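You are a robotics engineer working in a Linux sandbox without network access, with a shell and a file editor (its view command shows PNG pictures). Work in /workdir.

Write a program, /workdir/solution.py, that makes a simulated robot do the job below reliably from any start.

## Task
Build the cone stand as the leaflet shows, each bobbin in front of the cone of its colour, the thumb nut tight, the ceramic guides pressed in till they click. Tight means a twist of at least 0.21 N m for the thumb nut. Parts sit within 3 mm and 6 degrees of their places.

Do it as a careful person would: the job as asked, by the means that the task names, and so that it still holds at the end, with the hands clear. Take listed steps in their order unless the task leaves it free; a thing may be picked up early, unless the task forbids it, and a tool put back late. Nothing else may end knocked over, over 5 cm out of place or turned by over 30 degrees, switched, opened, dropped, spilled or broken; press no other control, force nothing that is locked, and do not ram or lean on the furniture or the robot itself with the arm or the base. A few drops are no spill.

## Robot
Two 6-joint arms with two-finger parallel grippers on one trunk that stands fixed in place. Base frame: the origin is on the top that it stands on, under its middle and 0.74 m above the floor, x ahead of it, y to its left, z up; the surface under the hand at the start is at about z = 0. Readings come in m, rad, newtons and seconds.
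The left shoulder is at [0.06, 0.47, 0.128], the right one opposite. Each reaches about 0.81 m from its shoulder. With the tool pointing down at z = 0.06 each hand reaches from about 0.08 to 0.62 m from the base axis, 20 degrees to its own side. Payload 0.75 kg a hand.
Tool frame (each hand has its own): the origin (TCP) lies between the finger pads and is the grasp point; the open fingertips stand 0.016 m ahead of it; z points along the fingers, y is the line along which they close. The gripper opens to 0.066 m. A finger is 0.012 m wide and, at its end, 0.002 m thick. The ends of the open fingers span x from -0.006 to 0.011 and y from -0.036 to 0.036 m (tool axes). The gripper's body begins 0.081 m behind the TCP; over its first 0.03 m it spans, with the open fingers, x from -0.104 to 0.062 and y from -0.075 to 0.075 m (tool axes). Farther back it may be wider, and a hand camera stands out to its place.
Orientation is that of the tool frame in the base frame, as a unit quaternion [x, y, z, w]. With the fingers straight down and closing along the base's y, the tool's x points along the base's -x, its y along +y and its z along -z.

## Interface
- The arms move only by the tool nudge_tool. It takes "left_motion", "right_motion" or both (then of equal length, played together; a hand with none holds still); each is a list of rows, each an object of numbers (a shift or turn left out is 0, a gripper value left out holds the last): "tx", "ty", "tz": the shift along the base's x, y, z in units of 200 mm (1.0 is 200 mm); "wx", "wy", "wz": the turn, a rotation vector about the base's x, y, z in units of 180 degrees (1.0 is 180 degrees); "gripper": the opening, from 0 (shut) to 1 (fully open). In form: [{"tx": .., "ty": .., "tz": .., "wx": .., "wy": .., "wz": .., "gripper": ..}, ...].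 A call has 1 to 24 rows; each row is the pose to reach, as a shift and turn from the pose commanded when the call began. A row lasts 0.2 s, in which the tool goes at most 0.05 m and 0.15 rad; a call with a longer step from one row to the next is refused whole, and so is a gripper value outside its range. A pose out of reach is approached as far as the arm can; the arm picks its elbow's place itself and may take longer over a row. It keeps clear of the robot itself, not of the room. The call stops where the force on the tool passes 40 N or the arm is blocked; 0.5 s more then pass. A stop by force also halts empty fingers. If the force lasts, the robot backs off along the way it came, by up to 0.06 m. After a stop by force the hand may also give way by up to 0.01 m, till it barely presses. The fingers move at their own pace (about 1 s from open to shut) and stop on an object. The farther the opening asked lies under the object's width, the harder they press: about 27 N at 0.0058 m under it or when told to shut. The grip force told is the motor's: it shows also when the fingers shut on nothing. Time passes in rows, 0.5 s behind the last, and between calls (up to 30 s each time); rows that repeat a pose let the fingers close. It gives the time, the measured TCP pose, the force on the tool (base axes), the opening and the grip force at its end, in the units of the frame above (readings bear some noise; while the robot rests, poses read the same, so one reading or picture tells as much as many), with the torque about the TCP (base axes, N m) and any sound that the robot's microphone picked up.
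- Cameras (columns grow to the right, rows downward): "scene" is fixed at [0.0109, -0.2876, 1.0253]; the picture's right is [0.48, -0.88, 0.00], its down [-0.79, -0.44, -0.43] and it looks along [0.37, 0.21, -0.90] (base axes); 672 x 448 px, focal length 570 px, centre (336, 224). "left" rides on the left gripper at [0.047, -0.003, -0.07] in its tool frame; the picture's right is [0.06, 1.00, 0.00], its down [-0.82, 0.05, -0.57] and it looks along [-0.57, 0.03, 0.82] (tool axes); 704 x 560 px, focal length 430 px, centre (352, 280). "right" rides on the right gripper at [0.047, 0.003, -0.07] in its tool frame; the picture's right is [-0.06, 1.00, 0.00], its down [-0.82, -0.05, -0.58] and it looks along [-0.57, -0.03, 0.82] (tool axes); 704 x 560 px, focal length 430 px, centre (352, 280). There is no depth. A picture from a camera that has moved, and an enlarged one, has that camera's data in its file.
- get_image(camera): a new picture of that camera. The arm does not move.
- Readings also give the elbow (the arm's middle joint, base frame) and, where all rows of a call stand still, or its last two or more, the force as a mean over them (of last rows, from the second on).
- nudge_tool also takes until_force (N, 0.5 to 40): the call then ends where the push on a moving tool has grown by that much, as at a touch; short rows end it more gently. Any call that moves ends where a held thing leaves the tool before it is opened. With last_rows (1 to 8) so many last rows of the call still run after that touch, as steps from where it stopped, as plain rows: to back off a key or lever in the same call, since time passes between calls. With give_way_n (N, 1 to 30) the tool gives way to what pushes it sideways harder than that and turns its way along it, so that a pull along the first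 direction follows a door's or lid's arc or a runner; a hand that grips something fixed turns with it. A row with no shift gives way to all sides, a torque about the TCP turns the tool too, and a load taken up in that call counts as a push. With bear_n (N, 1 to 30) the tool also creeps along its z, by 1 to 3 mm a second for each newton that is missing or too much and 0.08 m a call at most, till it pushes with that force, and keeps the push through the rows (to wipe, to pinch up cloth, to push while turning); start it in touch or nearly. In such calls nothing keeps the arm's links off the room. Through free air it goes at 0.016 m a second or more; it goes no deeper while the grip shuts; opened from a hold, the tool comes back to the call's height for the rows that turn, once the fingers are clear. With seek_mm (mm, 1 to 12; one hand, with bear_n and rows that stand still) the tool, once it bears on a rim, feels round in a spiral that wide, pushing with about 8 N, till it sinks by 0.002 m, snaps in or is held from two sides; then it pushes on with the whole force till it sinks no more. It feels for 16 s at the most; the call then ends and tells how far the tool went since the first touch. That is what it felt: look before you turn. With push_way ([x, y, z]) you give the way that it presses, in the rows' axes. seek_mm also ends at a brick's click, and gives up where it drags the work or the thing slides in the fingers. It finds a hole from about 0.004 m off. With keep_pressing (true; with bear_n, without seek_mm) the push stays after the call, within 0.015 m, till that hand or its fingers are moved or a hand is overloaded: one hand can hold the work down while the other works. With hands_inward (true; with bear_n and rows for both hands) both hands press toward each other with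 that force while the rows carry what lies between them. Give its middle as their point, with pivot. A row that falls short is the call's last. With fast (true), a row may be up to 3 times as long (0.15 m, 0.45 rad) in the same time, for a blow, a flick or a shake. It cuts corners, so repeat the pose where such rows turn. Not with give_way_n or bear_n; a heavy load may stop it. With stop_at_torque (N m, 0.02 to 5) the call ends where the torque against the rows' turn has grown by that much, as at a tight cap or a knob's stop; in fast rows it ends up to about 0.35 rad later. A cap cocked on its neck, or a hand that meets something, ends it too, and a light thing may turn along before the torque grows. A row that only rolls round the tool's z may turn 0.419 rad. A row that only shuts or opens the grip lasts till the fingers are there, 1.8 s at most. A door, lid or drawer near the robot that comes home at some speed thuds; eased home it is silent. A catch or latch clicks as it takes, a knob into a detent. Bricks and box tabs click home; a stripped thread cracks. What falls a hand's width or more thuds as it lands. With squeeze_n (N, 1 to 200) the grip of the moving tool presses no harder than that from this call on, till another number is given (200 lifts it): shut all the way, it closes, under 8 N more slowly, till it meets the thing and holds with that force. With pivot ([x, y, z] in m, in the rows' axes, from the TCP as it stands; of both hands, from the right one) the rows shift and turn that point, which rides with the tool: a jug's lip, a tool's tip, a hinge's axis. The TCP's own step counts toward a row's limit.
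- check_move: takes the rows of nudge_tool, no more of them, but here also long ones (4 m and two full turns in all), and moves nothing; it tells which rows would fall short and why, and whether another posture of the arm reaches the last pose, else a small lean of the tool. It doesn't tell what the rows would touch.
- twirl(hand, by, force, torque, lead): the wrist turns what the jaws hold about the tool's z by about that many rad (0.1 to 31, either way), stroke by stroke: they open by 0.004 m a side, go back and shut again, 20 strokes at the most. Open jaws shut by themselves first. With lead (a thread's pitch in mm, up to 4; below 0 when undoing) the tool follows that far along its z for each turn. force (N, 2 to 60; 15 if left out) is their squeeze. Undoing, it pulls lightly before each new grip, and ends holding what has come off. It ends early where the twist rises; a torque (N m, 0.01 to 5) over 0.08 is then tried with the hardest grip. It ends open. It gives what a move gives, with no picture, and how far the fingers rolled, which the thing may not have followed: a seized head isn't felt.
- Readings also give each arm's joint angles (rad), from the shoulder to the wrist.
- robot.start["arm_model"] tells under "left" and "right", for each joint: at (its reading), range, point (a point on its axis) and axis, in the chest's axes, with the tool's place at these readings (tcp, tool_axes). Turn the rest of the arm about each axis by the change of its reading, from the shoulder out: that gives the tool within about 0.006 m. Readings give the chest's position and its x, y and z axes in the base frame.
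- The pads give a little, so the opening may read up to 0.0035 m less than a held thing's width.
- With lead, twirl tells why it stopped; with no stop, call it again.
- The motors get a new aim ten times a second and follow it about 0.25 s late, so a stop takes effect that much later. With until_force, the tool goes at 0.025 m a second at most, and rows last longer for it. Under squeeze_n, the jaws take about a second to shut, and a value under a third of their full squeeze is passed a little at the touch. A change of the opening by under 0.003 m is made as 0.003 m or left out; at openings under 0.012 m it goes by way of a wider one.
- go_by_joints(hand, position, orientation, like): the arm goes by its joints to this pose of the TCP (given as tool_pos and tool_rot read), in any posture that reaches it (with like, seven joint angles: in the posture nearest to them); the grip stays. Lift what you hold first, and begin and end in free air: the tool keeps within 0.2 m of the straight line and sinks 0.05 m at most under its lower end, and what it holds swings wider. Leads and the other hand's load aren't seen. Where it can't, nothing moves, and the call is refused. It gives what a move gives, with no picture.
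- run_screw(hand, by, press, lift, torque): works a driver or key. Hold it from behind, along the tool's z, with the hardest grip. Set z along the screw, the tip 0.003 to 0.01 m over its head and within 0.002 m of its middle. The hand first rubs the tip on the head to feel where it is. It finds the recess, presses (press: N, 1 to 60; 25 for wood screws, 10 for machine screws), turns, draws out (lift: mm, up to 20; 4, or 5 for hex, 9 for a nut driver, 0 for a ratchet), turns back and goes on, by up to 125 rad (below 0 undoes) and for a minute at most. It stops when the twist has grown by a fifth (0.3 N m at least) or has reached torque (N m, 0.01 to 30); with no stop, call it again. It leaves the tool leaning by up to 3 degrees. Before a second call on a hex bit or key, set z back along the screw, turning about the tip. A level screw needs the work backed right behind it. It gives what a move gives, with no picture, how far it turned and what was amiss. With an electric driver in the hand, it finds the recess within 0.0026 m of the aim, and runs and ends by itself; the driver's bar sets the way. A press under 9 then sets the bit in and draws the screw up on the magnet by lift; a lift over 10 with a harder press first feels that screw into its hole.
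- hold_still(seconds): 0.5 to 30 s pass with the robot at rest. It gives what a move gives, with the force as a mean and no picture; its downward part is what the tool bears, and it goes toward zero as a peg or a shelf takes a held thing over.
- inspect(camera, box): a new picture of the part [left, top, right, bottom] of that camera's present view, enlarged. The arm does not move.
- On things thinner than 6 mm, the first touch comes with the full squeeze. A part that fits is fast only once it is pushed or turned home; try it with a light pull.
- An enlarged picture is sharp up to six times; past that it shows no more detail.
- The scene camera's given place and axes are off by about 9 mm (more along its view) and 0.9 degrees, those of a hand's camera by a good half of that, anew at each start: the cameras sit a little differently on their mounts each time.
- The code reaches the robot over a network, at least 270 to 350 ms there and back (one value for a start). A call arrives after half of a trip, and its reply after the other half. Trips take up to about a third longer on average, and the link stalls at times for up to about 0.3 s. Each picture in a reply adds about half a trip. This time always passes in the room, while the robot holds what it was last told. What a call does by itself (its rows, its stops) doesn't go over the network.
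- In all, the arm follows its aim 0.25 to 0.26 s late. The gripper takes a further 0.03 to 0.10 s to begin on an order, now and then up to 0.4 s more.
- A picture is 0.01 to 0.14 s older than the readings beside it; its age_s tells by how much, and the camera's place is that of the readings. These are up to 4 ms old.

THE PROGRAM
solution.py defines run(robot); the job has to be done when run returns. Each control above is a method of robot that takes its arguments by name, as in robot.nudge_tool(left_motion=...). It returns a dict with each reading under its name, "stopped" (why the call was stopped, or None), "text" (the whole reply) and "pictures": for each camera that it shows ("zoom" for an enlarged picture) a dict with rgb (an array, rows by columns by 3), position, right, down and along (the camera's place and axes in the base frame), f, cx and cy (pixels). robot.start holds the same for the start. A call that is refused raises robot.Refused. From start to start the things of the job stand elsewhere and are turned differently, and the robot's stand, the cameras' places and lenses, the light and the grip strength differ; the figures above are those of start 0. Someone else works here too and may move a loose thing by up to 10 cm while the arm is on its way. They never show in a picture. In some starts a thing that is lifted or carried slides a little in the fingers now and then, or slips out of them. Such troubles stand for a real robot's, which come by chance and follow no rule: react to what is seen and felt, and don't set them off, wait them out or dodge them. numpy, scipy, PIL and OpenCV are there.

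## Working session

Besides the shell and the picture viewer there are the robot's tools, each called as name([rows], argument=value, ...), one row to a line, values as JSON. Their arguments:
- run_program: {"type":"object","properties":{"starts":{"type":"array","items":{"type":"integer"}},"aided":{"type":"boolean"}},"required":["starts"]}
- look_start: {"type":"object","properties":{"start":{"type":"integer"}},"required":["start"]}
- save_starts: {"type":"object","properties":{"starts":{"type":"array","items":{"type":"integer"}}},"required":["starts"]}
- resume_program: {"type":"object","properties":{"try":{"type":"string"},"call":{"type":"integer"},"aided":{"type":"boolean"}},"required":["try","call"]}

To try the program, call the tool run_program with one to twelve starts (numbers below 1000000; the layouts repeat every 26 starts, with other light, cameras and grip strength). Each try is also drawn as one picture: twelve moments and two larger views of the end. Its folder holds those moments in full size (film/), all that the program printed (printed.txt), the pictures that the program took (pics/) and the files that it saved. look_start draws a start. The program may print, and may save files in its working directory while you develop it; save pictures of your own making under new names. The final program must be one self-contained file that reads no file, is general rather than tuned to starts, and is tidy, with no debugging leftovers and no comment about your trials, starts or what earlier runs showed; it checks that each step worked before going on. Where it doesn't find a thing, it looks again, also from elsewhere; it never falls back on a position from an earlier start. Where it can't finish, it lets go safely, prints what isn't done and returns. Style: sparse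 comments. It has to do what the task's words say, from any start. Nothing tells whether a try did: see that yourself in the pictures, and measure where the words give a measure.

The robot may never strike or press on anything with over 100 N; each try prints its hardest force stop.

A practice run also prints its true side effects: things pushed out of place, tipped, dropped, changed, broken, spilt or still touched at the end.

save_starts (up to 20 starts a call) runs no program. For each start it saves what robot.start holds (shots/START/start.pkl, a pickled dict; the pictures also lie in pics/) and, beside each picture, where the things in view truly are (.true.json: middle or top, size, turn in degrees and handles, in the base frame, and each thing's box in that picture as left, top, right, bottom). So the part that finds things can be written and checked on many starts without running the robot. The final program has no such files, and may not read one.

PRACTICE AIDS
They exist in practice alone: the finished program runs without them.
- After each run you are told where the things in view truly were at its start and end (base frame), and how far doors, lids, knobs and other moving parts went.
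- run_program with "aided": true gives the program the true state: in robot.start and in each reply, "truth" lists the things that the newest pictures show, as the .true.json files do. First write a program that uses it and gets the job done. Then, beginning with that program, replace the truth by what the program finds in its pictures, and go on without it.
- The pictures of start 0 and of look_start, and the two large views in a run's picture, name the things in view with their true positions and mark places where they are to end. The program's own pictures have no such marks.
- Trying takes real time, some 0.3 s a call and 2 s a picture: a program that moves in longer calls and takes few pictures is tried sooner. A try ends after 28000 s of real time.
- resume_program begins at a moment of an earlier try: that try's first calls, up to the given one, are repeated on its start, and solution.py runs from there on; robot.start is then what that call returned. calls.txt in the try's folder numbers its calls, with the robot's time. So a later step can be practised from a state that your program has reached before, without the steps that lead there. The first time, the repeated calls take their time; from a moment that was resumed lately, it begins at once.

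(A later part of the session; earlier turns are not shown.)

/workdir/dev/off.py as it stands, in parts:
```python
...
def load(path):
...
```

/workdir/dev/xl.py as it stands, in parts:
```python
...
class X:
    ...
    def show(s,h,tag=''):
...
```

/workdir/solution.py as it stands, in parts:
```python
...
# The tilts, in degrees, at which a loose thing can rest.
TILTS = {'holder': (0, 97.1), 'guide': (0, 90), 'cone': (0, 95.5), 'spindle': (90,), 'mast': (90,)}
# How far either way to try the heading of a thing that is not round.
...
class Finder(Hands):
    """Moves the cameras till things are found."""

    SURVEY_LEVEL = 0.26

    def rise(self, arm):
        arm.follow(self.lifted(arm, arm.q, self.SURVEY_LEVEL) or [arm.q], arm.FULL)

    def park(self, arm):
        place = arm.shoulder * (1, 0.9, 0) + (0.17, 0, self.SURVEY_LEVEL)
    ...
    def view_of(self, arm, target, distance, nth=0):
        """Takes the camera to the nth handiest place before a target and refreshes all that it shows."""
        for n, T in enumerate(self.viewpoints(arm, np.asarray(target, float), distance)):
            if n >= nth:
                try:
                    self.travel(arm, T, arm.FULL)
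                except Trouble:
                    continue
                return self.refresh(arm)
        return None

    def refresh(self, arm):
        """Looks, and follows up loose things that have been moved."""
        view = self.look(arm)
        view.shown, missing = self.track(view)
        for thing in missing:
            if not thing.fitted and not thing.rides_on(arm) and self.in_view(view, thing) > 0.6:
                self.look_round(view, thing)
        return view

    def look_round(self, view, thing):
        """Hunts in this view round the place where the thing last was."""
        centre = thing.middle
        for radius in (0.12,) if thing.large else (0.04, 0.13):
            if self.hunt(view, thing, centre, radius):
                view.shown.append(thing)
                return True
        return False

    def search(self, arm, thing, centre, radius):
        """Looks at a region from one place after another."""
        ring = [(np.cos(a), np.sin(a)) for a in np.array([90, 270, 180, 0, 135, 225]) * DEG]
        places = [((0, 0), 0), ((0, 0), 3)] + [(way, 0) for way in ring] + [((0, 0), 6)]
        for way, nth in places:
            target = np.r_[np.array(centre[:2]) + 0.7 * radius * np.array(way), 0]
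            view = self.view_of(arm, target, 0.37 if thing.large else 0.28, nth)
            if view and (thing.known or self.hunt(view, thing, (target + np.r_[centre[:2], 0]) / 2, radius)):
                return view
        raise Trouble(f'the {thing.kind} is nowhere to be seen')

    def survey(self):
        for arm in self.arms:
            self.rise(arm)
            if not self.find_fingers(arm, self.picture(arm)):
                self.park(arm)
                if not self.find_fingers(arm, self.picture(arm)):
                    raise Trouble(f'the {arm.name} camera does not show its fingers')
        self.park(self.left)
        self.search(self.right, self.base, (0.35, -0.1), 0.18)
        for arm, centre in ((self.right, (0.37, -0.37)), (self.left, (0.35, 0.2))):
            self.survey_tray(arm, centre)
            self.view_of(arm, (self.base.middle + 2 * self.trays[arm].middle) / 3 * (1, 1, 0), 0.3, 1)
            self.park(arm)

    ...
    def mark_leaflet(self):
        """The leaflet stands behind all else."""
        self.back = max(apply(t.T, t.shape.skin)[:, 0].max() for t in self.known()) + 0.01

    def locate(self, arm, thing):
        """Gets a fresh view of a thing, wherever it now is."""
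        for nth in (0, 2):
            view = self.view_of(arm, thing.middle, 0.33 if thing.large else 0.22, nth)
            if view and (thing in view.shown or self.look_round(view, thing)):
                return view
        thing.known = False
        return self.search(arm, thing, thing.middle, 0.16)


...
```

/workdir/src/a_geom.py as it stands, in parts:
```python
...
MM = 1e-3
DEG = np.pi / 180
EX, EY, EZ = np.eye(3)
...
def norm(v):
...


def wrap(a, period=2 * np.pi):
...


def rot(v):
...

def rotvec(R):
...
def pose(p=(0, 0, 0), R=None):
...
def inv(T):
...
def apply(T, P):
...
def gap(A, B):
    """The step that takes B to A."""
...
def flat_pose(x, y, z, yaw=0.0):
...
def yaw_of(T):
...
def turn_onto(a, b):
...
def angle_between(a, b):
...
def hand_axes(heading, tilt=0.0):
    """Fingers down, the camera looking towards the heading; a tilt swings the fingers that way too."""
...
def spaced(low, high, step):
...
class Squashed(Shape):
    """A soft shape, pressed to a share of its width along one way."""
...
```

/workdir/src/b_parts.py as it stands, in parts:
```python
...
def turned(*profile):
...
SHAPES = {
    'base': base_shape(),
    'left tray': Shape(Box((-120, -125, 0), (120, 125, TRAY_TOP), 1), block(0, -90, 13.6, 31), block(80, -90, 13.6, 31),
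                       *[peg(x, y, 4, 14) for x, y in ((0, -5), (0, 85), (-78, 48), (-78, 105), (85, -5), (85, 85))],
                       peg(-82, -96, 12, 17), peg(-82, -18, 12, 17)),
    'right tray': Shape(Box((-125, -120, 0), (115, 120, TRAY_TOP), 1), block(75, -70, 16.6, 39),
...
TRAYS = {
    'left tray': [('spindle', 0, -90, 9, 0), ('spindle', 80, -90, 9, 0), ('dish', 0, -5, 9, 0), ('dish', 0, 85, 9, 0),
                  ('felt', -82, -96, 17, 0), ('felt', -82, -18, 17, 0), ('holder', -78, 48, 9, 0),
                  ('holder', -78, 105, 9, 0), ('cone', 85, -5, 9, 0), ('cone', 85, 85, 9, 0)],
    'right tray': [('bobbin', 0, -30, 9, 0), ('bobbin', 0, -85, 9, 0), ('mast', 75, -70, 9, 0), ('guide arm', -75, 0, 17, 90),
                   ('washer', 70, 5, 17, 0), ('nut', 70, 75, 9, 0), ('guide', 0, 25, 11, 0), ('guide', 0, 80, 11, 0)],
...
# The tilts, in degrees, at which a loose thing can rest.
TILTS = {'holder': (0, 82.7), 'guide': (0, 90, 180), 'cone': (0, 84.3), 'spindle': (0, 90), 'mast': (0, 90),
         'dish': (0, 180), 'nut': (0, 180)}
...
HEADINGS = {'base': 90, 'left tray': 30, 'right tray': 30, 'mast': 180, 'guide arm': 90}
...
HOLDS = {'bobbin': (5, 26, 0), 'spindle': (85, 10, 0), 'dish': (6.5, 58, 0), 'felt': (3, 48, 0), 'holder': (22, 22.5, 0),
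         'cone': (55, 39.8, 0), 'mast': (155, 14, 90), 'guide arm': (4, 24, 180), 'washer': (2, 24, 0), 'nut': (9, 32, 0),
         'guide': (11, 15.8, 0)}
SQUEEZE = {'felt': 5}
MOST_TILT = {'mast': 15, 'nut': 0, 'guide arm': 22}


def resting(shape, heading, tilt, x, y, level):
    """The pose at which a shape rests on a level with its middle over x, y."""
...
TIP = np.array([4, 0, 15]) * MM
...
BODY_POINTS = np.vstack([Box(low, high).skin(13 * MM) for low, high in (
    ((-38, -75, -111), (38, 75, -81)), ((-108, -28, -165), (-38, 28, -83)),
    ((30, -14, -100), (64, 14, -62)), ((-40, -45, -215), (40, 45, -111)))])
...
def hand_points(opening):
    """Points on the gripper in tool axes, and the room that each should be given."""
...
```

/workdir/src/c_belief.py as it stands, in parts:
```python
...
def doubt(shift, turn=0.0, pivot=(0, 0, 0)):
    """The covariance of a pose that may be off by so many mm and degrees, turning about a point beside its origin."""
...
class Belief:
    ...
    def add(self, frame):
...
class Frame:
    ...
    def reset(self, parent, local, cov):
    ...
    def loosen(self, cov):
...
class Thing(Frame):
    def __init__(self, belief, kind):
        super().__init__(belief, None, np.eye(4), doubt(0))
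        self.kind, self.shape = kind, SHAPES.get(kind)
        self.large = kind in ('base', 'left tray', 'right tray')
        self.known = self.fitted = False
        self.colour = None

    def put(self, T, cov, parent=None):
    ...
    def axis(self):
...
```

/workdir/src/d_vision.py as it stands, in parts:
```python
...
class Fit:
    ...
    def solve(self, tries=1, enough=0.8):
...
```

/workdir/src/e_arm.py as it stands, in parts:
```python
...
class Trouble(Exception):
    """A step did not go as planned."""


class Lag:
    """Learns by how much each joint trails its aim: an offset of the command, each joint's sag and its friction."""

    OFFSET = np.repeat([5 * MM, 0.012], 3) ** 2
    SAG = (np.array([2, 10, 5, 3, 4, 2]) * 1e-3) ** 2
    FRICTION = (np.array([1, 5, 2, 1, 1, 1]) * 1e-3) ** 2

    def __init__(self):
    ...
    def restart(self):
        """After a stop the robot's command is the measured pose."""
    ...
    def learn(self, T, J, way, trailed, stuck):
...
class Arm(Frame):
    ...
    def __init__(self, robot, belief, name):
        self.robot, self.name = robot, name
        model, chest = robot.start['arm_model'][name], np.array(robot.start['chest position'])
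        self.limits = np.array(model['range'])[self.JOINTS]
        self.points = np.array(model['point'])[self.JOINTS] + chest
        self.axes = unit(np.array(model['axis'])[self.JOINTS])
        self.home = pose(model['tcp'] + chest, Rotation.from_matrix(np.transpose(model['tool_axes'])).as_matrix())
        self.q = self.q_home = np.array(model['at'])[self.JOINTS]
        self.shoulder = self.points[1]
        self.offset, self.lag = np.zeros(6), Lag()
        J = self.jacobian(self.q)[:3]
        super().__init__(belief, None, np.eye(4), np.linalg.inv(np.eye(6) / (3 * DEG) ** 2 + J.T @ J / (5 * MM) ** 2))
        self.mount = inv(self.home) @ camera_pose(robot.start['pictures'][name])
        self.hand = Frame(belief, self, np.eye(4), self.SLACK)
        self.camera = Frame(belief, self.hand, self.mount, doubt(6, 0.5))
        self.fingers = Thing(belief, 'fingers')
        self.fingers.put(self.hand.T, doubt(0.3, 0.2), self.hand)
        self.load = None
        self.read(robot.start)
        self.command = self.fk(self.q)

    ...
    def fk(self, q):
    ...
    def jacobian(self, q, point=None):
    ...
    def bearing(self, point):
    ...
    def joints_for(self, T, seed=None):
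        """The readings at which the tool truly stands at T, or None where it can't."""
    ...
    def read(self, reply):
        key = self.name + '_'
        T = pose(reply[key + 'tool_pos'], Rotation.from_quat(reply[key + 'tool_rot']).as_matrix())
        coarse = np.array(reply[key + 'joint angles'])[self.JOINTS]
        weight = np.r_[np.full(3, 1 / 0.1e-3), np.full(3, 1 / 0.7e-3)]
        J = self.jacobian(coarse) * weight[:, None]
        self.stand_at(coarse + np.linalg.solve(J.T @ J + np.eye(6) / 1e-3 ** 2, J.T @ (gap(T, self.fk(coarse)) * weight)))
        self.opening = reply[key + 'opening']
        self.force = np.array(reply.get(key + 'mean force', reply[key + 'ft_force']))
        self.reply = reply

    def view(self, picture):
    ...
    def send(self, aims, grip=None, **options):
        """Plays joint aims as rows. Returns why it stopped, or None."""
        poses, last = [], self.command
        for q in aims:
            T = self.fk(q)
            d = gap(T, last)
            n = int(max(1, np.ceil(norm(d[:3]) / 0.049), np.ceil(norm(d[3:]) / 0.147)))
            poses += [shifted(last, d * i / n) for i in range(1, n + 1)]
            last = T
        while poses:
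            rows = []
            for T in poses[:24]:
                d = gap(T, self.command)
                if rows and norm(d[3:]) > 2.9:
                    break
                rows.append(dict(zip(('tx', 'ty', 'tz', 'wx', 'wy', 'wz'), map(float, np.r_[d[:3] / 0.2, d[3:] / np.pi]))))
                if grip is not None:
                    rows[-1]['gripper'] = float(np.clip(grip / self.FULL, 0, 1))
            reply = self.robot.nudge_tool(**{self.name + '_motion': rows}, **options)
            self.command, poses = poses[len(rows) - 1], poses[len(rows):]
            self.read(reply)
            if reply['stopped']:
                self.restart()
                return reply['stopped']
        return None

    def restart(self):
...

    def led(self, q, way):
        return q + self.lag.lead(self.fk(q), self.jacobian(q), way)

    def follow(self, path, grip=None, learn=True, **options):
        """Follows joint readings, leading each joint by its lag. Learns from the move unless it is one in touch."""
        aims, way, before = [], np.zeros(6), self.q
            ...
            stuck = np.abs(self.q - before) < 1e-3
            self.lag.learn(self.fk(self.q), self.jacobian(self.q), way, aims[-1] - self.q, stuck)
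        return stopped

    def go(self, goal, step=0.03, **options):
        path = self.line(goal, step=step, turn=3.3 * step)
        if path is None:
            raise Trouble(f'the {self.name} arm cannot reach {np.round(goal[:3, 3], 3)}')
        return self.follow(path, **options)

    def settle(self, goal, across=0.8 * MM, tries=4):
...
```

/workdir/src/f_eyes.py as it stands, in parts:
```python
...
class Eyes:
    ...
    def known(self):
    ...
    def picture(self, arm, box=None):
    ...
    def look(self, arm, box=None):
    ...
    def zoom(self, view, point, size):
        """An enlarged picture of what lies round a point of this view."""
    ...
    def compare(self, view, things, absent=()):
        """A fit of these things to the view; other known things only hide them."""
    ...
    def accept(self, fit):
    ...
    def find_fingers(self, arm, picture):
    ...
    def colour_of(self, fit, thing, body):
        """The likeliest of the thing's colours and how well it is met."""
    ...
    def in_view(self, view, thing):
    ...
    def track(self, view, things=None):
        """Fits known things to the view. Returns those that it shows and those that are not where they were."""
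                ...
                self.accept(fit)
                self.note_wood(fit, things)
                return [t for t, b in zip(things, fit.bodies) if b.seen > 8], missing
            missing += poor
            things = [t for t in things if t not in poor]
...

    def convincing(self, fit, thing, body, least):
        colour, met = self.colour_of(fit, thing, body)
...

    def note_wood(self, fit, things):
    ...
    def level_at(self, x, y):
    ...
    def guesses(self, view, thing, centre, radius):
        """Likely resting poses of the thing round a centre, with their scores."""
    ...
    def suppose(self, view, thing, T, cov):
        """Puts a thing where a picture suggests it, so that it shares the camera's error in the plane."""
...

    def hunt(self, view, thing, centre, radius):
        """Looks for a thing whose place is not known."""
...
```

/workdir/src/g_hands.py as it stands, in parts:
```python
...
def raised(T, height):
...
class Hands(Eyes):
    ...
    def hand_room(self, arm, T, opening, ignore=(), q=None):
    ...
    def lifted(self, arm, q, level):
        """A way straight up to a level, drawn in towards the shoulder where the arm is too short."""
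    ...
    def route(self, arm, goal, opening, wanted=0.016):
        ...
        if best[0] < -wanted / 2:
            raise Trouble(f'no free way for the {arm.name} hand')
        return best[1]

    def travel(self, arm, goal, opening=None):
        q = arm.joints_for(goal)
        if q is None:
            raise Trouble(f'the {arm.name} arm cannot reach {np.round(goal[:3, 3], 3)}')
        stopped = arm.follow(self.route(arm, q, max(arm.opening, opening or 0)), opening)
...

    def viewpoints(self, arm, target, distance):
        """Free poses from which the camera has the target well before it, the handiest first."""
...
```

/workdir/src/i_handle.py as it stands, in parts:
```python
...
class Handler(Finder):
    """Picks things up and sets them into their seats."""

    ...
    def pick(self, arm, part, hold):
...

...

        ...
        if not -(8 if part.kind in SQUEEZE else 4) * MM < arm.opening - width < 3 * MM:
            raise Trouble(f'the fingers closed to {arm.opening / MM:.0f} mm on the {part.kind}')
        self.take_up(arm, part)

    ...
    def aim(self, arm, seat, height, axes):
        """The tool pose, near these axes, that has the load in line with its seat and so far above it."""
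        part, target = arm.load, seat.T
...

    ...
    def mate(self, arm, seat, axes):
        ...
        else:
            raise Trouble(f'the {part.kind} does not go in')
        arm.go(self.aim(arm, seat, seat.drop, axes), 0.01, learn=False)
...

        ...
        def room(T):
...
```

```bash
cd /workdir && python3 - <<'E'
p='src/b_parts.py'; s=open(p).read()
s=s.replace("(0, 82.7)","(0, 97.1)").replace("(0, 84.3)","(0, 95.5)")
s=s.replace("MOST_TILT = {'mast': 15, 'nut': 0, 'guide arm': 22}\n","PITCH = 1.25 * MM\n")
open(p,'w').write(s)

p='src/c_belief.py'; s=open(p).read()
s=s.replace("""        self.known = self.fitted = False
        self.colour = None
""","""        self.known = self.fitted = self.sought = False
        self.colour = self.arm = None
        self.support = 0.0
""")
open(p,'w').write(s)

p='src/e_arm.py'; s=open(p).read()
s=s.replace("""        self.load = None
        self.read(robot.start)""","""        self.load, self.parked, self.snaps = None, False, 0
        self.read(robot.start)""")
s=s.replace("""        self.reply = reply
""","""        self.twist = float(np.array(reply[key + 'torque']) @ T[:3, 2])
        self.snaps += any(word in str(reply.get('heard')) for word in ('snap', 'click'))
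""")
a=s.index("            reply = self.robot.nudge_tool(**{self.name + '_motion': rows}, **options)")
b=s.index("    def led(self")
s=s[:a]+'''            stopped = self.play(rows, poses[len(rows) - 1], **options)
            poses = poses[len(rows):]
            if stopped:
                return stopped
        return None

    def play(self, rows, command, **options):
        try:
            reply = self.robot.nudge_tool(**{self.name + '_motion': rows}, **options)
        except self.robot.Refused as refusal:
            raise Trouble(f'a move of the {self.name} arm was refused: {refusal}')
        self.read(reply)
        self.command, self.parked = command, False
        if reply['stopped']:
            self.command = self.fk(self.q)
            self.lag.restart()
        return reply['stopped']

    def grip(self, opening, **options):
        self.play([{'gripper': float(np.clip(opening / self.FULL, 0, 1))}] * 2, self.command, **options)

    def holds(self, part):
        give = 9 if part.kind in SQUEEZE else 4.5
        return -give < self.opening / MM - HOLDS[part.kind][1] < 3.5

'''+s[b:]
s=s.replace("""            self.lag.learn(self.fk(self.q), self.jacobian(self.q), way, aims[-1] - self.q, stuck)
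        return stopped
""","""            self.lag.learn(self.fk(self.q), self.jacobian(self.q), way, aims[-1] - self.q, stuck)
        if self.load and ('left the tool' in str(stopped) or not self.holds(self.load)):
            raise Trouble(f'the {self.load.kind} slipped in the fingers')
        return stopped
""")
open(p,'w').write(s)

p='src/f_eyes.py'; s=open(p).read()
a=s.index("    def convincing(self")
s=s[:a]+'''    def recheck(self, view, thing, slack):
        """Lets a thing move within the slack where it then fits the view clearly better."""
        near = self.compare(view, [thing]).solve()
        before = self.belief.P.copy()
        thing.loosen(slack)
        far = self.compare(view, [thing]).solve(1 if near.score > 0.75 else 5, 0.7)
        if far.score > max(near.score + 0.07, 0.5):
            self.accept(far)
        else:
            self.belief.P = before

'''+s[a:]
s=s.replace("""                self.note_wood(fit, things)
                return [t for t, b in zip(things, fit.bodies) if b.seen > 8], missing
""","""                self.note_wood(fit, things)
                return [t for t, b in zip(things, fit.bodies) if b.seen > 8], missing
""")
a=s.index("    def hunt(self")
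s=s[:a]+'''    def trials(self, view, thing, centre, radius):
        """Fits the thing at each likely pose. Returns merit, start, doubt and fit, the best first."""
        view.T = view.camera.T
        others = [t for t in self.known() if t.large and self.in_view(view, t) > 0.1]
        tried = []
        for score, T in self.guesses(view, thing, np.asarray(centre), radius):
            middle = T[:3, :3] @ thing.shape.centre
            if thing.large:
                priors = [doubt((15, 15, 0), (0, 0, 5), middle)]
            else:
                spin = 8 if thing.kind in HEADINGS or abs(T[2, 2]) < 0.9 else 0
                priors = [doubt((4, 4, 1.5), (0.5, 0.5, spin), middle), doubt(4, (12, 12, spin), middle)]
            for n, prior in enumerate(priors):
                self.suppose(view, thing, T, prior)
                fit = self.compare(view, [thing] + others).solve(2 if thing.large else 1, 0.7)
                self.convincing(fit, thing, fit.bodies[0], 1.0)
                merit = thing.support - 0.1 * n - 1.5 / (fit.bodies[0].seen + 1)
                tried.append((merit + 0.3 * score, (merit, T, prior, fit)))
        thing.known = False
        view.T = view.camera.T
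        return [trial for _, trial in sorted(tried, key=lambda t: -t[0])]

    def closer(self, view, thing, trials):
        """Tries again, in enlarged pictures, the few places that look promising."""
        places = []
        for merit, _, _, fit in trials:
            middle = apply(fit.bodies[0].T, thing.shape.centre)
            if merit > 0.3 and len(places) < 3 and all(norm(middle - p) > thing.shape.radius for p in places):
                places.append(middle)
                yield from self.trials(self.zoom(view, middle, 1.2 * thing.shape.radius + 0.012), thing, middle, 0.012)[:1]

    def hunt(self, view, thing, centre, radius):
        """Looks for a thing round a centre. Where it isn't found, the belief stays as it was."""
        before = thing.known, thing.parent, thing.local, self.belief.P.copy()
        thing.known = False
        trials = self.trials(view, thing, centre, radius)
        for merit, T, prior, fit in trials[:1] if thing.large else self.closer(view, thing, trials):
            if merit > (0.5 if thing.large else 0.55):
                self.suppose(fit.view, thing, T, prior)
                self.accept(fit)
                thing.colour = self.colour_of(fit, thing, fit.bodies[0])[0]
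                thing.sought = False
                return True
        thing.known, thing.parent, thing.local, self.belief.P = before
        return False
'''
open(p,'w').write(s)
E
cat > src/h_find.py <<'E'
# ---------------------------------------------------------------- finding things

class Finder(Hands):
    """Moves the cameras till things are found."""

    SURVEY_LEVEL = 0.26
    TABLE = [(x, y) for x in (0.16, 0.31, 0.46) for y in spaced(-0.56, 0.56, 0.16)]

    def park(self, arm):
        if not arm.parked:
            place = arm.shoulder * (1, 0.9, 0) + (0.17, 0, self.SURVEY_LEVEL)
            self.travel(arm, pose(place, hand_axes(0.0)), arm.FULL)
            arm.parked = True

    def use(self, arm):
        """Gets the other arm out of the way."""
        self.park(self.left if arm is self.right else self.right)

    def view_of(self, arm, target, distance, nth=0):
        """Takes the camera to the nth handiest place before a target and refreshes all that it shows."""
        self.use(arm)
        for n, T in enumerate(self.viewpoints(arm, np.asarray(target, float), distance)):
            if nth <= n < nth + 4:
                try:
                    self.travel(arm, T, arm.FULL)
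                except NoWay:
                    continue
                return self.refresh(arm)
        return None

    def refresh(self, arm):
        """Looks, and follows up loose things that have been moved."""
        view = self.look(arm)
        view.shown, missing = self.track(view)
        for thing in missing:
            near = thing.large or norm(thing.middle - view.T[:3, 3]) < 0.4
            if near and not (thing.fitted or thing.sought or thing is arm.load) and self.in_view(view, thing) > 0.6:
                self.look_round(view, thing)
        return view

    def look_round(self, view, thing):
        """Hunts in this view round the place where the thing last was."""
        thing.sought = True
        for radius in (0.12,) if thing.large else (0.04, 0.13):
            if self.hunt(view, thing, thing.middle, radius):
                view.shown.append(thing)
                return True
        return False

    def search(self, thing, centre):
        """Looks over the table, outwards from a centre, and then once more from other sides."""
        thing.known = False
        places = [centre[:2]] + sorted(self.TABLE, key=lambda p: norm(p - np.array(centre[:2])))
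        for nth in (0, 3):
            for x, y in places:
                arm = self.left if y > 0.1 else self.right if y < -0.1 else thing.arm
                view = self.view_of(arm, (x, y, 0), 0.37 if thing.large else 0.28, nth)
                if view and self.hunt(view, thing, (x, y), 0.17 if thing.large else 0.12):
                    view.shown.append(thing)
                    return view
        raise Lost(f'the {thing.kind} is nowhere to be seen')

    def locate(self, thing):
        """Gets a fresh view of a thing, wherever it now is."""
        y = thing.middle[1]
        arm = self.left if y > 0.1 else self.right if y < -0.2 else thing.arm
        for nth in (0, 3):
            view = self.view_of(arm, thing.middle, 0.33 if thing.large else 0.22, nth)
            if view and (thing in view.shown or self.look_round(view, thing)):
                return view
        return self.search(thing, thing.middle)

    def calibrate(self):
        for arm in self.arms:
            arm.follow(self.lifted(arm, arm.q, self.SURVEY_LEVEL) or [arm.q], arm.FULL)
        for arm in self.arms:
            if not self.find_fingers(arm, self.picture(arm)):
                self.park(arm)
                if not self.find_fingers(arm, self.picture(arm)):
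                    raise Lost(f'the {arm.name} camera does not show its fingers')

    def survey(self):
        self.calibrate()
        self.base.arm = self.right
        self.search(self.base, (0.35, -0.1))
        for arm, centre in ((self.right, (0.37, -0.37)), (self.left, (0.35, 0.2))):
            self.survey_tray(arm, centre)
            self.view_of(arm, (self.base.middle + 2 * self.trays[arm].middle) / 3 * (1, 1, 0), 0.3, 1)

    def survey_tray(self, arm, centre):
        tray = self.trays[arm]
        tray.arm = arm
        self.search(tray, centre)
        parts = []
        for kind, x, y, z, turn in TRAYS[tray.kind]:
            part = self.add(kind)
            part.arm = arm
            part.put(tray.T @ flat_pose(x * MM, y * MM, z * MM, turn * DEG),
                     doubt((1.5, 1.5, 0.5), (0.3, 0.3, 2 * (kind in HEADINGS))), tray)
            parts.append(part)
        self.mark_leaflet()
        view = self.view_of(arm, tray.at(20), 0.35)
        shown = view.shown if view else []
        for part in parts:
            if part not in shown:
                shown += self.locate(part).shown
        self.mark_leaflet()

    def mark_leaflet(self):
        """The leaflet stands behind all else."""
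        self.back = max(apply(t.T, t.shape.skin)[:, 0].max() for t in self.known()) + 0.01
E
cat > src/i_plan.py <<'E'
# ---------------------------------------------------------------- choosing holds

def heading_of(tool):
    return float(np.arctan2(-tool[0, 1], tool[1, 1]))


def hold_on(part, R):
    """The tool's pose in the part's axes. The nut is held on the wrist's axis."""
    return pose(EZ * HOLDS[part.kind][0] * MM - R @ (TIP * (part.kind != 'nut', 1, 1)), R)


class Seat:
    """Where a part goes on its parent. It meets the parent `entry` above that and is let go `drop` above; in mm."""

    def __init__(self, parent, x, y, z, entry, drop=0.0):
        self.parent, self.local = parent, pose(np.array([x, y, z]) * MM)
        self.entry, self.drop = entry * MM, drop * MM

    def at(self, height=0.0):
        return self.parent.T @ self.local @ pose(EZ * height)

    def offset(self, part):
        return apply(inv(self.at()), part.T[:3, 3])


class Spot:
    """A free place to lay a part down."""

    def __init__(self, T, drop=0.0):
        self.T, self.entry, self.drop = T, drop + 0.02, drop

    def at(self, height=0.0):
        return raised(self.T, height)


class Planner(Finder):
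    """Chooses how to hold things."""

    def rough_cost(self, arm, tool, rise):
        stretch = max(arm.stretch(tool), arm.stretch(raised(tool, rise)))
        if stretch > 0.588 or tool[2, 2] > -0.45 or abs(tool[2, 1]) > 0.55:
            return np.inf
        away = abs(wrap(heading_of(tool) - arm.bearing(tool[:3, 3])))
        return 0.5 * np.arccos(min(-tool[2, 2], 1)) + abs(tool[2, 1]) + 0.4 * away + 25 * max(stretch - 0.55, 0)

    def tight_cost(self, arm, thing, tool, rise, opening):
        """How cramped a grasp is; infinite where the hand can't get there and straight up from there."""
        q = arm.joints_for(tool)
        if q is None or arm.joints_for(raised(tool, rise), q) is None:
            return np.inf
        body = self.room(apply(tool, BODY_POINTS), ignore=[thing])
        if body < 4 * MM or any(self.hand_room(arm, raised(tool, h), opening, [thing], q) < -0.5 * MM
                                for h in spaced(0, rise, 0.025)):
            return np.inf
        tips = self.room(apply(tool, hand_points(opening)[0][len(BODY_POINTS):]), ignore=[thing])
        return (0.3 * max(2 - tips / MM, 0) + 0.06 * max(25 - body / MM, 0)
                + 3 * max(0.8 - q[4], 0) + 3 * max(q[4] - 2.0, 0) + 2 * max(abs(q[5]) - 2.6, 0))

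    def cheapest(self, arm, thing, T, holds, rise, opening, bound=np.inf):
        """The cost and the best of these holds on a thing at T, if it beats the bound."""
        best = None
        for rough, hold in sorted(((self.rough_cost(arm, T @ h, rise), h) for h in holds), key=lambda c: c[0]):
            if rough >= bound:
                break
            cost = rough + self.tight_cost(arm, thing, T @ hold, rise, min(opening, arm.FULL))
            if cost < bound:
                bound, best = cost, hold
        return (np.inf if best is None else bound), best

    def holds_round(self, part, T, hold):
        """The holds that are the same as this one, as the part looks the same when turned."""
        period = HOLDS[part.kind][2]
        level = 0 if period else np.arctan2(T[2, 1], T[2, 0]) - np.arctan2(hold[1, 1], hold[0, 1]) + np.pi / 2
        return [flat_pose(0, 0, 0, level + a) @ hold for a in np.arange(0, 360, period or 15) * DEG]

    def way_in(self, arm, part, hold, seat, bound=np.inf):
        T = seat.at(seat.drop)
        return self.cheapest(arm, part, T, self.holds_round(part, T, hold), seat.entry - seat.drop + 0.02,
                             (HOLDS[part.kind][1] + 6) * MM, bound)

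    def plan(self, arm, part, T, seat):
        """A hold that serves both for taking the part at T and for seating it, or None."""
        leans = [angle_between(pose_[:3, 2], EZ) for pose_ in (T, seat.at())]
        tilts = np.arange(-172.5, 181, 7.5) * DEG
        if isinstance(seat, Seat) and part.kind == 'nut':
            tilts = tilts[np.abs(tilts) < 10 * DEG]

        def least(tilt):
            return 0.5 * sum(abs(abs(tilt) - lean) for lean in leans)

        for spare in (12, 7):
            bound, best = np.inf, None
            for tilt in sorted(tilts, key=least):
                if least(tilt) >= bound or max(abs(abs(tilt) - lean) for lean in leans) > 63 * DEG:
                    continue
                hold = hold_on(part, hand_axes(0.0, tilt))
                put, _ = self.way_in(arm, part, hold, seat, bound)
                if put < bound:
                    take, hold = self.cheapest(arm, part, T, self.holds_round(part, T, hold), self.rise(part, T),
                                               (HOLDS[part.kind][1] + spare) * MM, bound - put)
                    if hold is not None:
                        bound, best = put + take, (hold, spare * MM)
            if best:
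                return best
        return None

    def rise(self, part, T):
        """How far the part has to be lifted to come free."""
        P = apply(T, part.shape.skin)
        return next((h for h in spaced(0.045, 0.125, 0.01) if self.room(P + EZ * h, ignore=[part]) > 0.008), 0.045)

    def spots(self, arm, part, tilts, drop=0.0):
        """Free places on the trays or the table where the part could rest, the handiest first."""
        places = [(x, y) for x in spaced(0.15, 0.42, 0.03) for y in spaced(-0.45, 0.35, 0.04)]
        places.sort(key=lambda p: abs(norm(p - arm.shoulder[:2]) - 0.38) + 0.15 * abs(p[1]))
        count = 0
        for x, y in places:
            level = self.level_at(x, y)
            size = np.linalg.norm(part.shape.high - part.shape.low) / 2 + 0.012
            disc = [(x + r * np.cos(a), y + r * np.sin(a)) for r in spaced(0, size, 0.01) for a in spaced(0, 6, 0.4)]
            if (self.room(np.c_[disc, np.full(len(disc), level + 3 * MM)], ignore=[part]) > 2.5 * MM
                    and all(abs(self.level_at(*p) - level) < MM for p in disc[-16:])):
                for tilt in tilts:
                    for turn in (0, np.pi) if tilt % 180 else (0,):
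                        yield Spot(resting(part.shape, arm.bearing((x, y)) + turn, tilt * DEG, x, y, level), drop)
                count += 1
                if count == 5:
                    return

    def choose(self, part, seat):
        """The arm, hold and goal for the part's next trip: straight to its seat, or to a place from which it can get there."""
        arms = sorted(self.arms, key=lambda arm: arm is not part.arm)
        for arm in arms[:1 if part.kind == 'nut' else 2]:
            plan = self.plan(arm, part, part.T, seat)
            if plan:
                return arm, plan, seat
        tilts = [t for t in TILTS.get(part.kind, (0,)) if t < 180]
        if part.kind in ('spindle', 'mast', 'guide'):
            tilts = [90]
        elif part.axis[2] < -0.7 and part.kind in ('dish', 'nut'):
            tilts = [90]
        for spot in self.spots(part.arm, part, tilts):
            if norm(spot.T[:3, 3] - part.T[:3, 3]) > 0.02 and self.plan(part.arm, part, spot.T, seat):
                for arm in arms:
                    plan = self.plan(arm, part, part.T, spot)
                    if plan:
                        return arm, plan, spot
        raise NoWay(f'no hand can get at the {part.kind}')
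E
git mv -k src/i_handle.py src/j_handle.py 2>/dev/null || mv src/i_handle.py /tmp/i_handle_old.py
cat > src/j_handle.py <<'E'
# ---------------------------------------------------------------- handling things

class Handler(Planner):
    """Picks things up and sets them into their seats."""

    def glance(self, arm, thing, slack=None):
        """A close look, in which the thing has to show."""
        view = self.look(arm)
        if slack is not None:
            self.recheck(view, thing, slack)
        shown, missing = self.track(view)
        if thing not in shown:
            raise Trouble(f'the {thing.kind} does not show where it should be')
        if self.base in missing and self.in_view(view, self.base) > 0.3 and not self.look_round_again(view):
            raise Trouble('the base does not show where it should be')

    def look_round_again(self, view):
        self.recheck(view, self.base, doubt((6, 6, 0), (0, 0, 3)))
        return self.base in self.track(view)[0]

    def see_load(self, arm):
        """The load may have slid or turned between the fingers."""
        part = arm.load
        pivot = TIP - part.local[:3, 3]
        part.loosen(doubt((0.3, 0.05, 0.3), (0.1, 0.5, 0.1), pivot))
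        self.glance(arm, part, doubt((4, 0.3, 4), (3, 12, 3), pivot))

    def jostle(self, thing):
        """What has been touched may have shifted within its play."""
        if thing.large:
            thing.loosen(doubt((0.2, 0.2, 0) if thing is self.base else (1, 1, 0), (0, 0, 0.2)))
        else:
            for other in self.known():
                if other is thing or other.parent is thing:
                    other.loosen(doubt(0.2, (0.4, 0.4, 1.2)))
            if thing.parent is not None:
                self.jostle(thing.parent)

    def lift(self, arm, height, opening=None):
        for share in (1, 0.6, 0.3):
            path = self.lifted(arm, arm.q, arm.tool[2, 3] + share * height)
            if path:
                return arm.follow(path, opening)
        return None

    def pick(self, arm, part, hold, spare):
        axes, rise = (part.T @ hold)[:3, :3], self.rise(part, part.T)
        slack = doubt((4, 4, 1), 3, part.T[:3, :3] @ part.shape.centre)

        def tool():
            return pose(apply(part.T, apply(hold, TIP)) - axes @ TIP, axes)

        above = max(apply(part.T, part.shape.skin)[:, 2].max() - apply(tool(), TIP)[2], 0) + 0.012
        self.use(arm)
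        self.travel(arm, raised(tool(), above + 0.015), min(HOLDS[part.kind][1] * MM + spare + 2 * MM, arm.FULL))
        self.glance(arm, part, slack)
        arm.settle(raised(tool(), above), 1.5 * MM)
        self.glance(arm, part, slack)
        arm.go(tool(), 0.012)
        if norm(gap(tool(), arm.tool)[:3]) > 5 * MM:
            raise Trouble(f'the fingers do not get round the {part.kind}')
        arm.settle(tool())
        self.take_up(arm, part)
        self.lift(arm, rise)
        self.jostle(self.trays[arm])

    def take_up(self, arm, part):
        arm.grip(0, squeeze_n=SQUEEZE.get(part.kind, 200))
        if not arm.holds(part):
            raise Trouble(f'the fingers closed to {arm.opening / MM:.0f} mm on the {part.kind}')
        local = inv(arm.tool) @ part.T
        grip = apply(local, EZ * HOLDS[part.kind][0] * MM)
        local[1, 3] -= grip[1]
        part.reset(arm.hand, local, doubt((1, 0.3, 1), (1.5, 2, 1.5), grip * (1, 0, 1) - local[:3, 3]))
        if part.kind in SQUEEZE:
            part.shape = Squashed(part.shape, local[1, :3], arm.opening / HOLDS[part.kind][1] / MM)
        arm.load = part

    def aim(self, arm, seat, height, axes):
        """The tool pose, near these axes, that has the load in line with its seat and so far above it."""
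        part, target = arm.load, seat.at(height)
        R = axes @ part.local[:3, :3]
        R = turn_onto(R[:, 2], target[:3, 2]) @ R
        period = HOLDS[part.kind][2]
        if period:
            R = rot(target[:3, 2] * wrap(rotvec(target[:3, :3] @ R.T) @ target[:3, 2], period * DEG)) @ R
        return pose(target[:3, 3], R) @ inv(part.local)

    def bring(self, arm, seat):
        """Carries the load to just above a seat. Returns the hand's axes there."""
        part, axes = arm.load, None
        for _ in range(3):
            hold = inv(part.local)
            end = self.way_in(arm, part, hold, seat)[1]
            if end is None:
                raise NoWay(f'the {part.kind} cannot be set down as it is held')
            axes = (seat.at() @ end)[:3, :3]
            self.travel(arm, self.aim(arm, seat, seat.entry + 0.02, axes))
            self.see_load(arm)
            change = gap(inv(part.local), hold)
            if norm(change[:3]) < 4 * MM and norm(change[3:]) < 6 * DEG:
                break
        return axes

    def line_up(self, arm, seat, axes):
        for height in (6, 4, 6, 4):
            arm.go(self.aim(arm, seat, seat.entry + height * MM, axes), 0.008)
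            if norm(seat.offset(arm.load)[:2]) < 0.8 * MM:
                break

    def mate(self, arm, seat):
        """Feels the load into its seat: line up, dip in, and where it lands on a rim, look again."""
        part, axes = arm.load, self.bring(arm, seat)
        arm.go(self.aim(arm, seat, seat.entry + 0.01, axes), 0.008)
        depth = max(seat.entry - 0.007, min(seat.drop, seat.entry - 0.006))
        for _ in range(8):
            self.see_load(arm)
            self.line_up(arm, seat, axes)
            arm.go(self.aim(arm, seat, depth, axes), 0.004, learn=False)
            if seat.offset(part)[2] < seat.entry - 3 * MM:
                self.see_load(arm)
                if seat.offset(part)[2] < seat.entry - 2.5 * MM and self.slide_home(arm, seat, axes):
                    return
            self.jostle(seat.parent)
            arm.go(self.aim(arm, seat, seat.entry + 0.008, axes), 0.008, learn=False)
        raise Trouble(f'the {part.kind} does not go in')

    def slide_home(self, arm, seat, axes):
        for extra in (0, 2, 5):
            if seat.offset(arm.load)[2] < seat.drop + 1.5 * MM:
                return True
            arm.go(self.aim(arm, seat, seat.drop - extra * MM, axes), 0.01, learn=False)
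            self.see_load(arm)
        return seat.offset(arm.load)[2] < seat.drop + 2.5 * MM

    def let_go(self, arm, T, cov, parent=None):
        part, arm.load = arm.load, None
        arm.grip(min((HOLDS[part.kind][1] + 6) * MM, arm.FULL))
        part.put(T, cov, parent)
        part.shape = SHAPES[part.kind]
        self.lift(arm, max(apply(T, part.shape.skin)[:, 2].max() - apply(arm.tool, TIP)[2], 0) + 0.02)

    def lay_down(self, arm, spot):
        part, axes = arm.load, self.bring(arm, spot)
        arm.go(self.aim(arm, spot, spot.drop + 6 * MM, axes), 0.01)
        arm.go(self.aim(arm, spot, spot.drop, axes), 0.004, learn=False)
        self.let_go(arm, raised(part.T, spot.T[2, 3] - part.T[2, 3]), doubt((2, 2, 1), 3))

    def put_aside(self, arm):
        """Lays the load down on any free place."""
        part = arm.load
        tilts = [90] if part.kind in ('spindle', 'mast', 'guide') else [t for t in TILTS.get(part.kind, (0,)) if t < 180]
        for drop in (0, 4 * MM, 10 * MM):
            for spot in self.spots(arm, part, tilts, drop):
                if self.way_in(arm, part, inv(part.local), spot)[1] is not None:
                    return self.lay_down(arm, spot)
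        raise NoWay(f'there is no place to lay the {part.kind} down')

    def check_seated(self, arm, part, seat):
        self.jostle(seat.parent)
        self.glance(arm, part, doubt((1, 1, 8), 4))
        miss, lean = seat.offset(part), angle_between(part.axis, seat.at()[:3, 2])
        if norm(miss) > 2.6 * MM or lean > 5 * DEG:
            raise Trouble(f'the {part.kind} sits {norm(miss) / MM:.0f} mm and {lean / DEG:.0f} degrees off its place')

    def recover(self, arm, part):
        """Brings the hand back to free air, holding the part only if it truly is in the fingers."""
        if arm.load:
            arm.grip(0)
            if not arm.holds(part):
                arm.load, part.shape = None, SHAPES[part.kind]
                x, y, _ = part.middle
                part.put(resting(part.shape, 0, 0, x, y, self.level_at(x, y)), doubt(20, 20))
                part.known = False
        if arm.load:
            self.lift(arm, self.rise(part, part.T))
        else:
            arm.grip(min(max(arm.opening + 6 * MM, (HOLDS[part.kind][1] + 8) * MM), arm.FULL))
            self.lift(arm, 0.05)

    def fetch(self, part, seat):
        """Gets the part into a hand that can seat it."""
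        for _ in range(4):
            self.locate(part)
            arm, (hold, spare), goal = self.choose(part, seat)
            self.worker = arm
            self.pick(arm, part, hold, spare)
            if goal is seat:
                return arm
            self.lay_down(arm, goal)
        raise Trouble(f'the {part.kind} cannot be brought into reach')

    def fit_part(self, part, seat, finish):
        """Seats a part, taking it up again after any mishap."""
        failures, self.worker = 0, part.arm
        for _ in range(8):
            try:
                if self.worker.load and failures % 2 == 0:
                    self.put_aside(self.worker)
                arm = self.worker if self.worker.load else self.fetch(part, seat)
                self.mate(arm, seat)
                finish(arm, part, seat)
                part.fitted = True
                return
            except Trouble as trouble:
                print(f'{trouble}; trying again')
                failures = failures + 1 if self.worker.load else 0
                try:
                    self.recover(self.worker, part)
                except Trouble:
                    self.recover(self.worker, part)
        raise Lost(f'the {part.kind} could not be fitted')

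    def release(self, arm, part, seat):
        self.let_go(arm, seat.at() @ flat_pose(0, 0, 0, yaw_of(inv(seat.at()) @ part.T)), doubt((0.3, 0.3, 1.5), 1.0), seat.parent)
        self.check_seated(arm, part, seat)
E
python3 - <<'E'
p='/workdir/src/e_arm.py'; s=open(p).read()
s=s.replace('''    """A step did not go as planned."""
''','''    """A step did not go as planned."""


class NoWay(Trouble):
    """A move cannot be made; nothing has moved."""


class Lost(Exception):
    """The job cannot go on."""
''')
s=s.replace("raise Trouble(f'the {self.name} arm cannot reach","raise NoWay(f'the {self.name} arm cannot reach")
open(p,'w').write(s)
p='/workdir/src/g_hands.py'; s=open(p).read()
s=s.replace("raise Trouble(f'no free way","raise NoWay(f'no free way").replace("raise Trouble(f'the {arm.name} arm cannot reach","raise NoWay(f'the {arm.name} arm cannot reach")
s=s.replace("""        q = arm.joints_for(goal)
        if q is None:""","""        opening, q = None if arm.load else opening, arm.joints_for(goal)
        if q is None:""")
open(p,'w').write(s)
E
ls src
```

```text
__pycache__
a_geom.py
b_parts.py
c_belief.py
d_vision.py
e_arm.py
f_eyes.py
g_hands.py
h_find.py
i_plan.py
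j_handle.py
```

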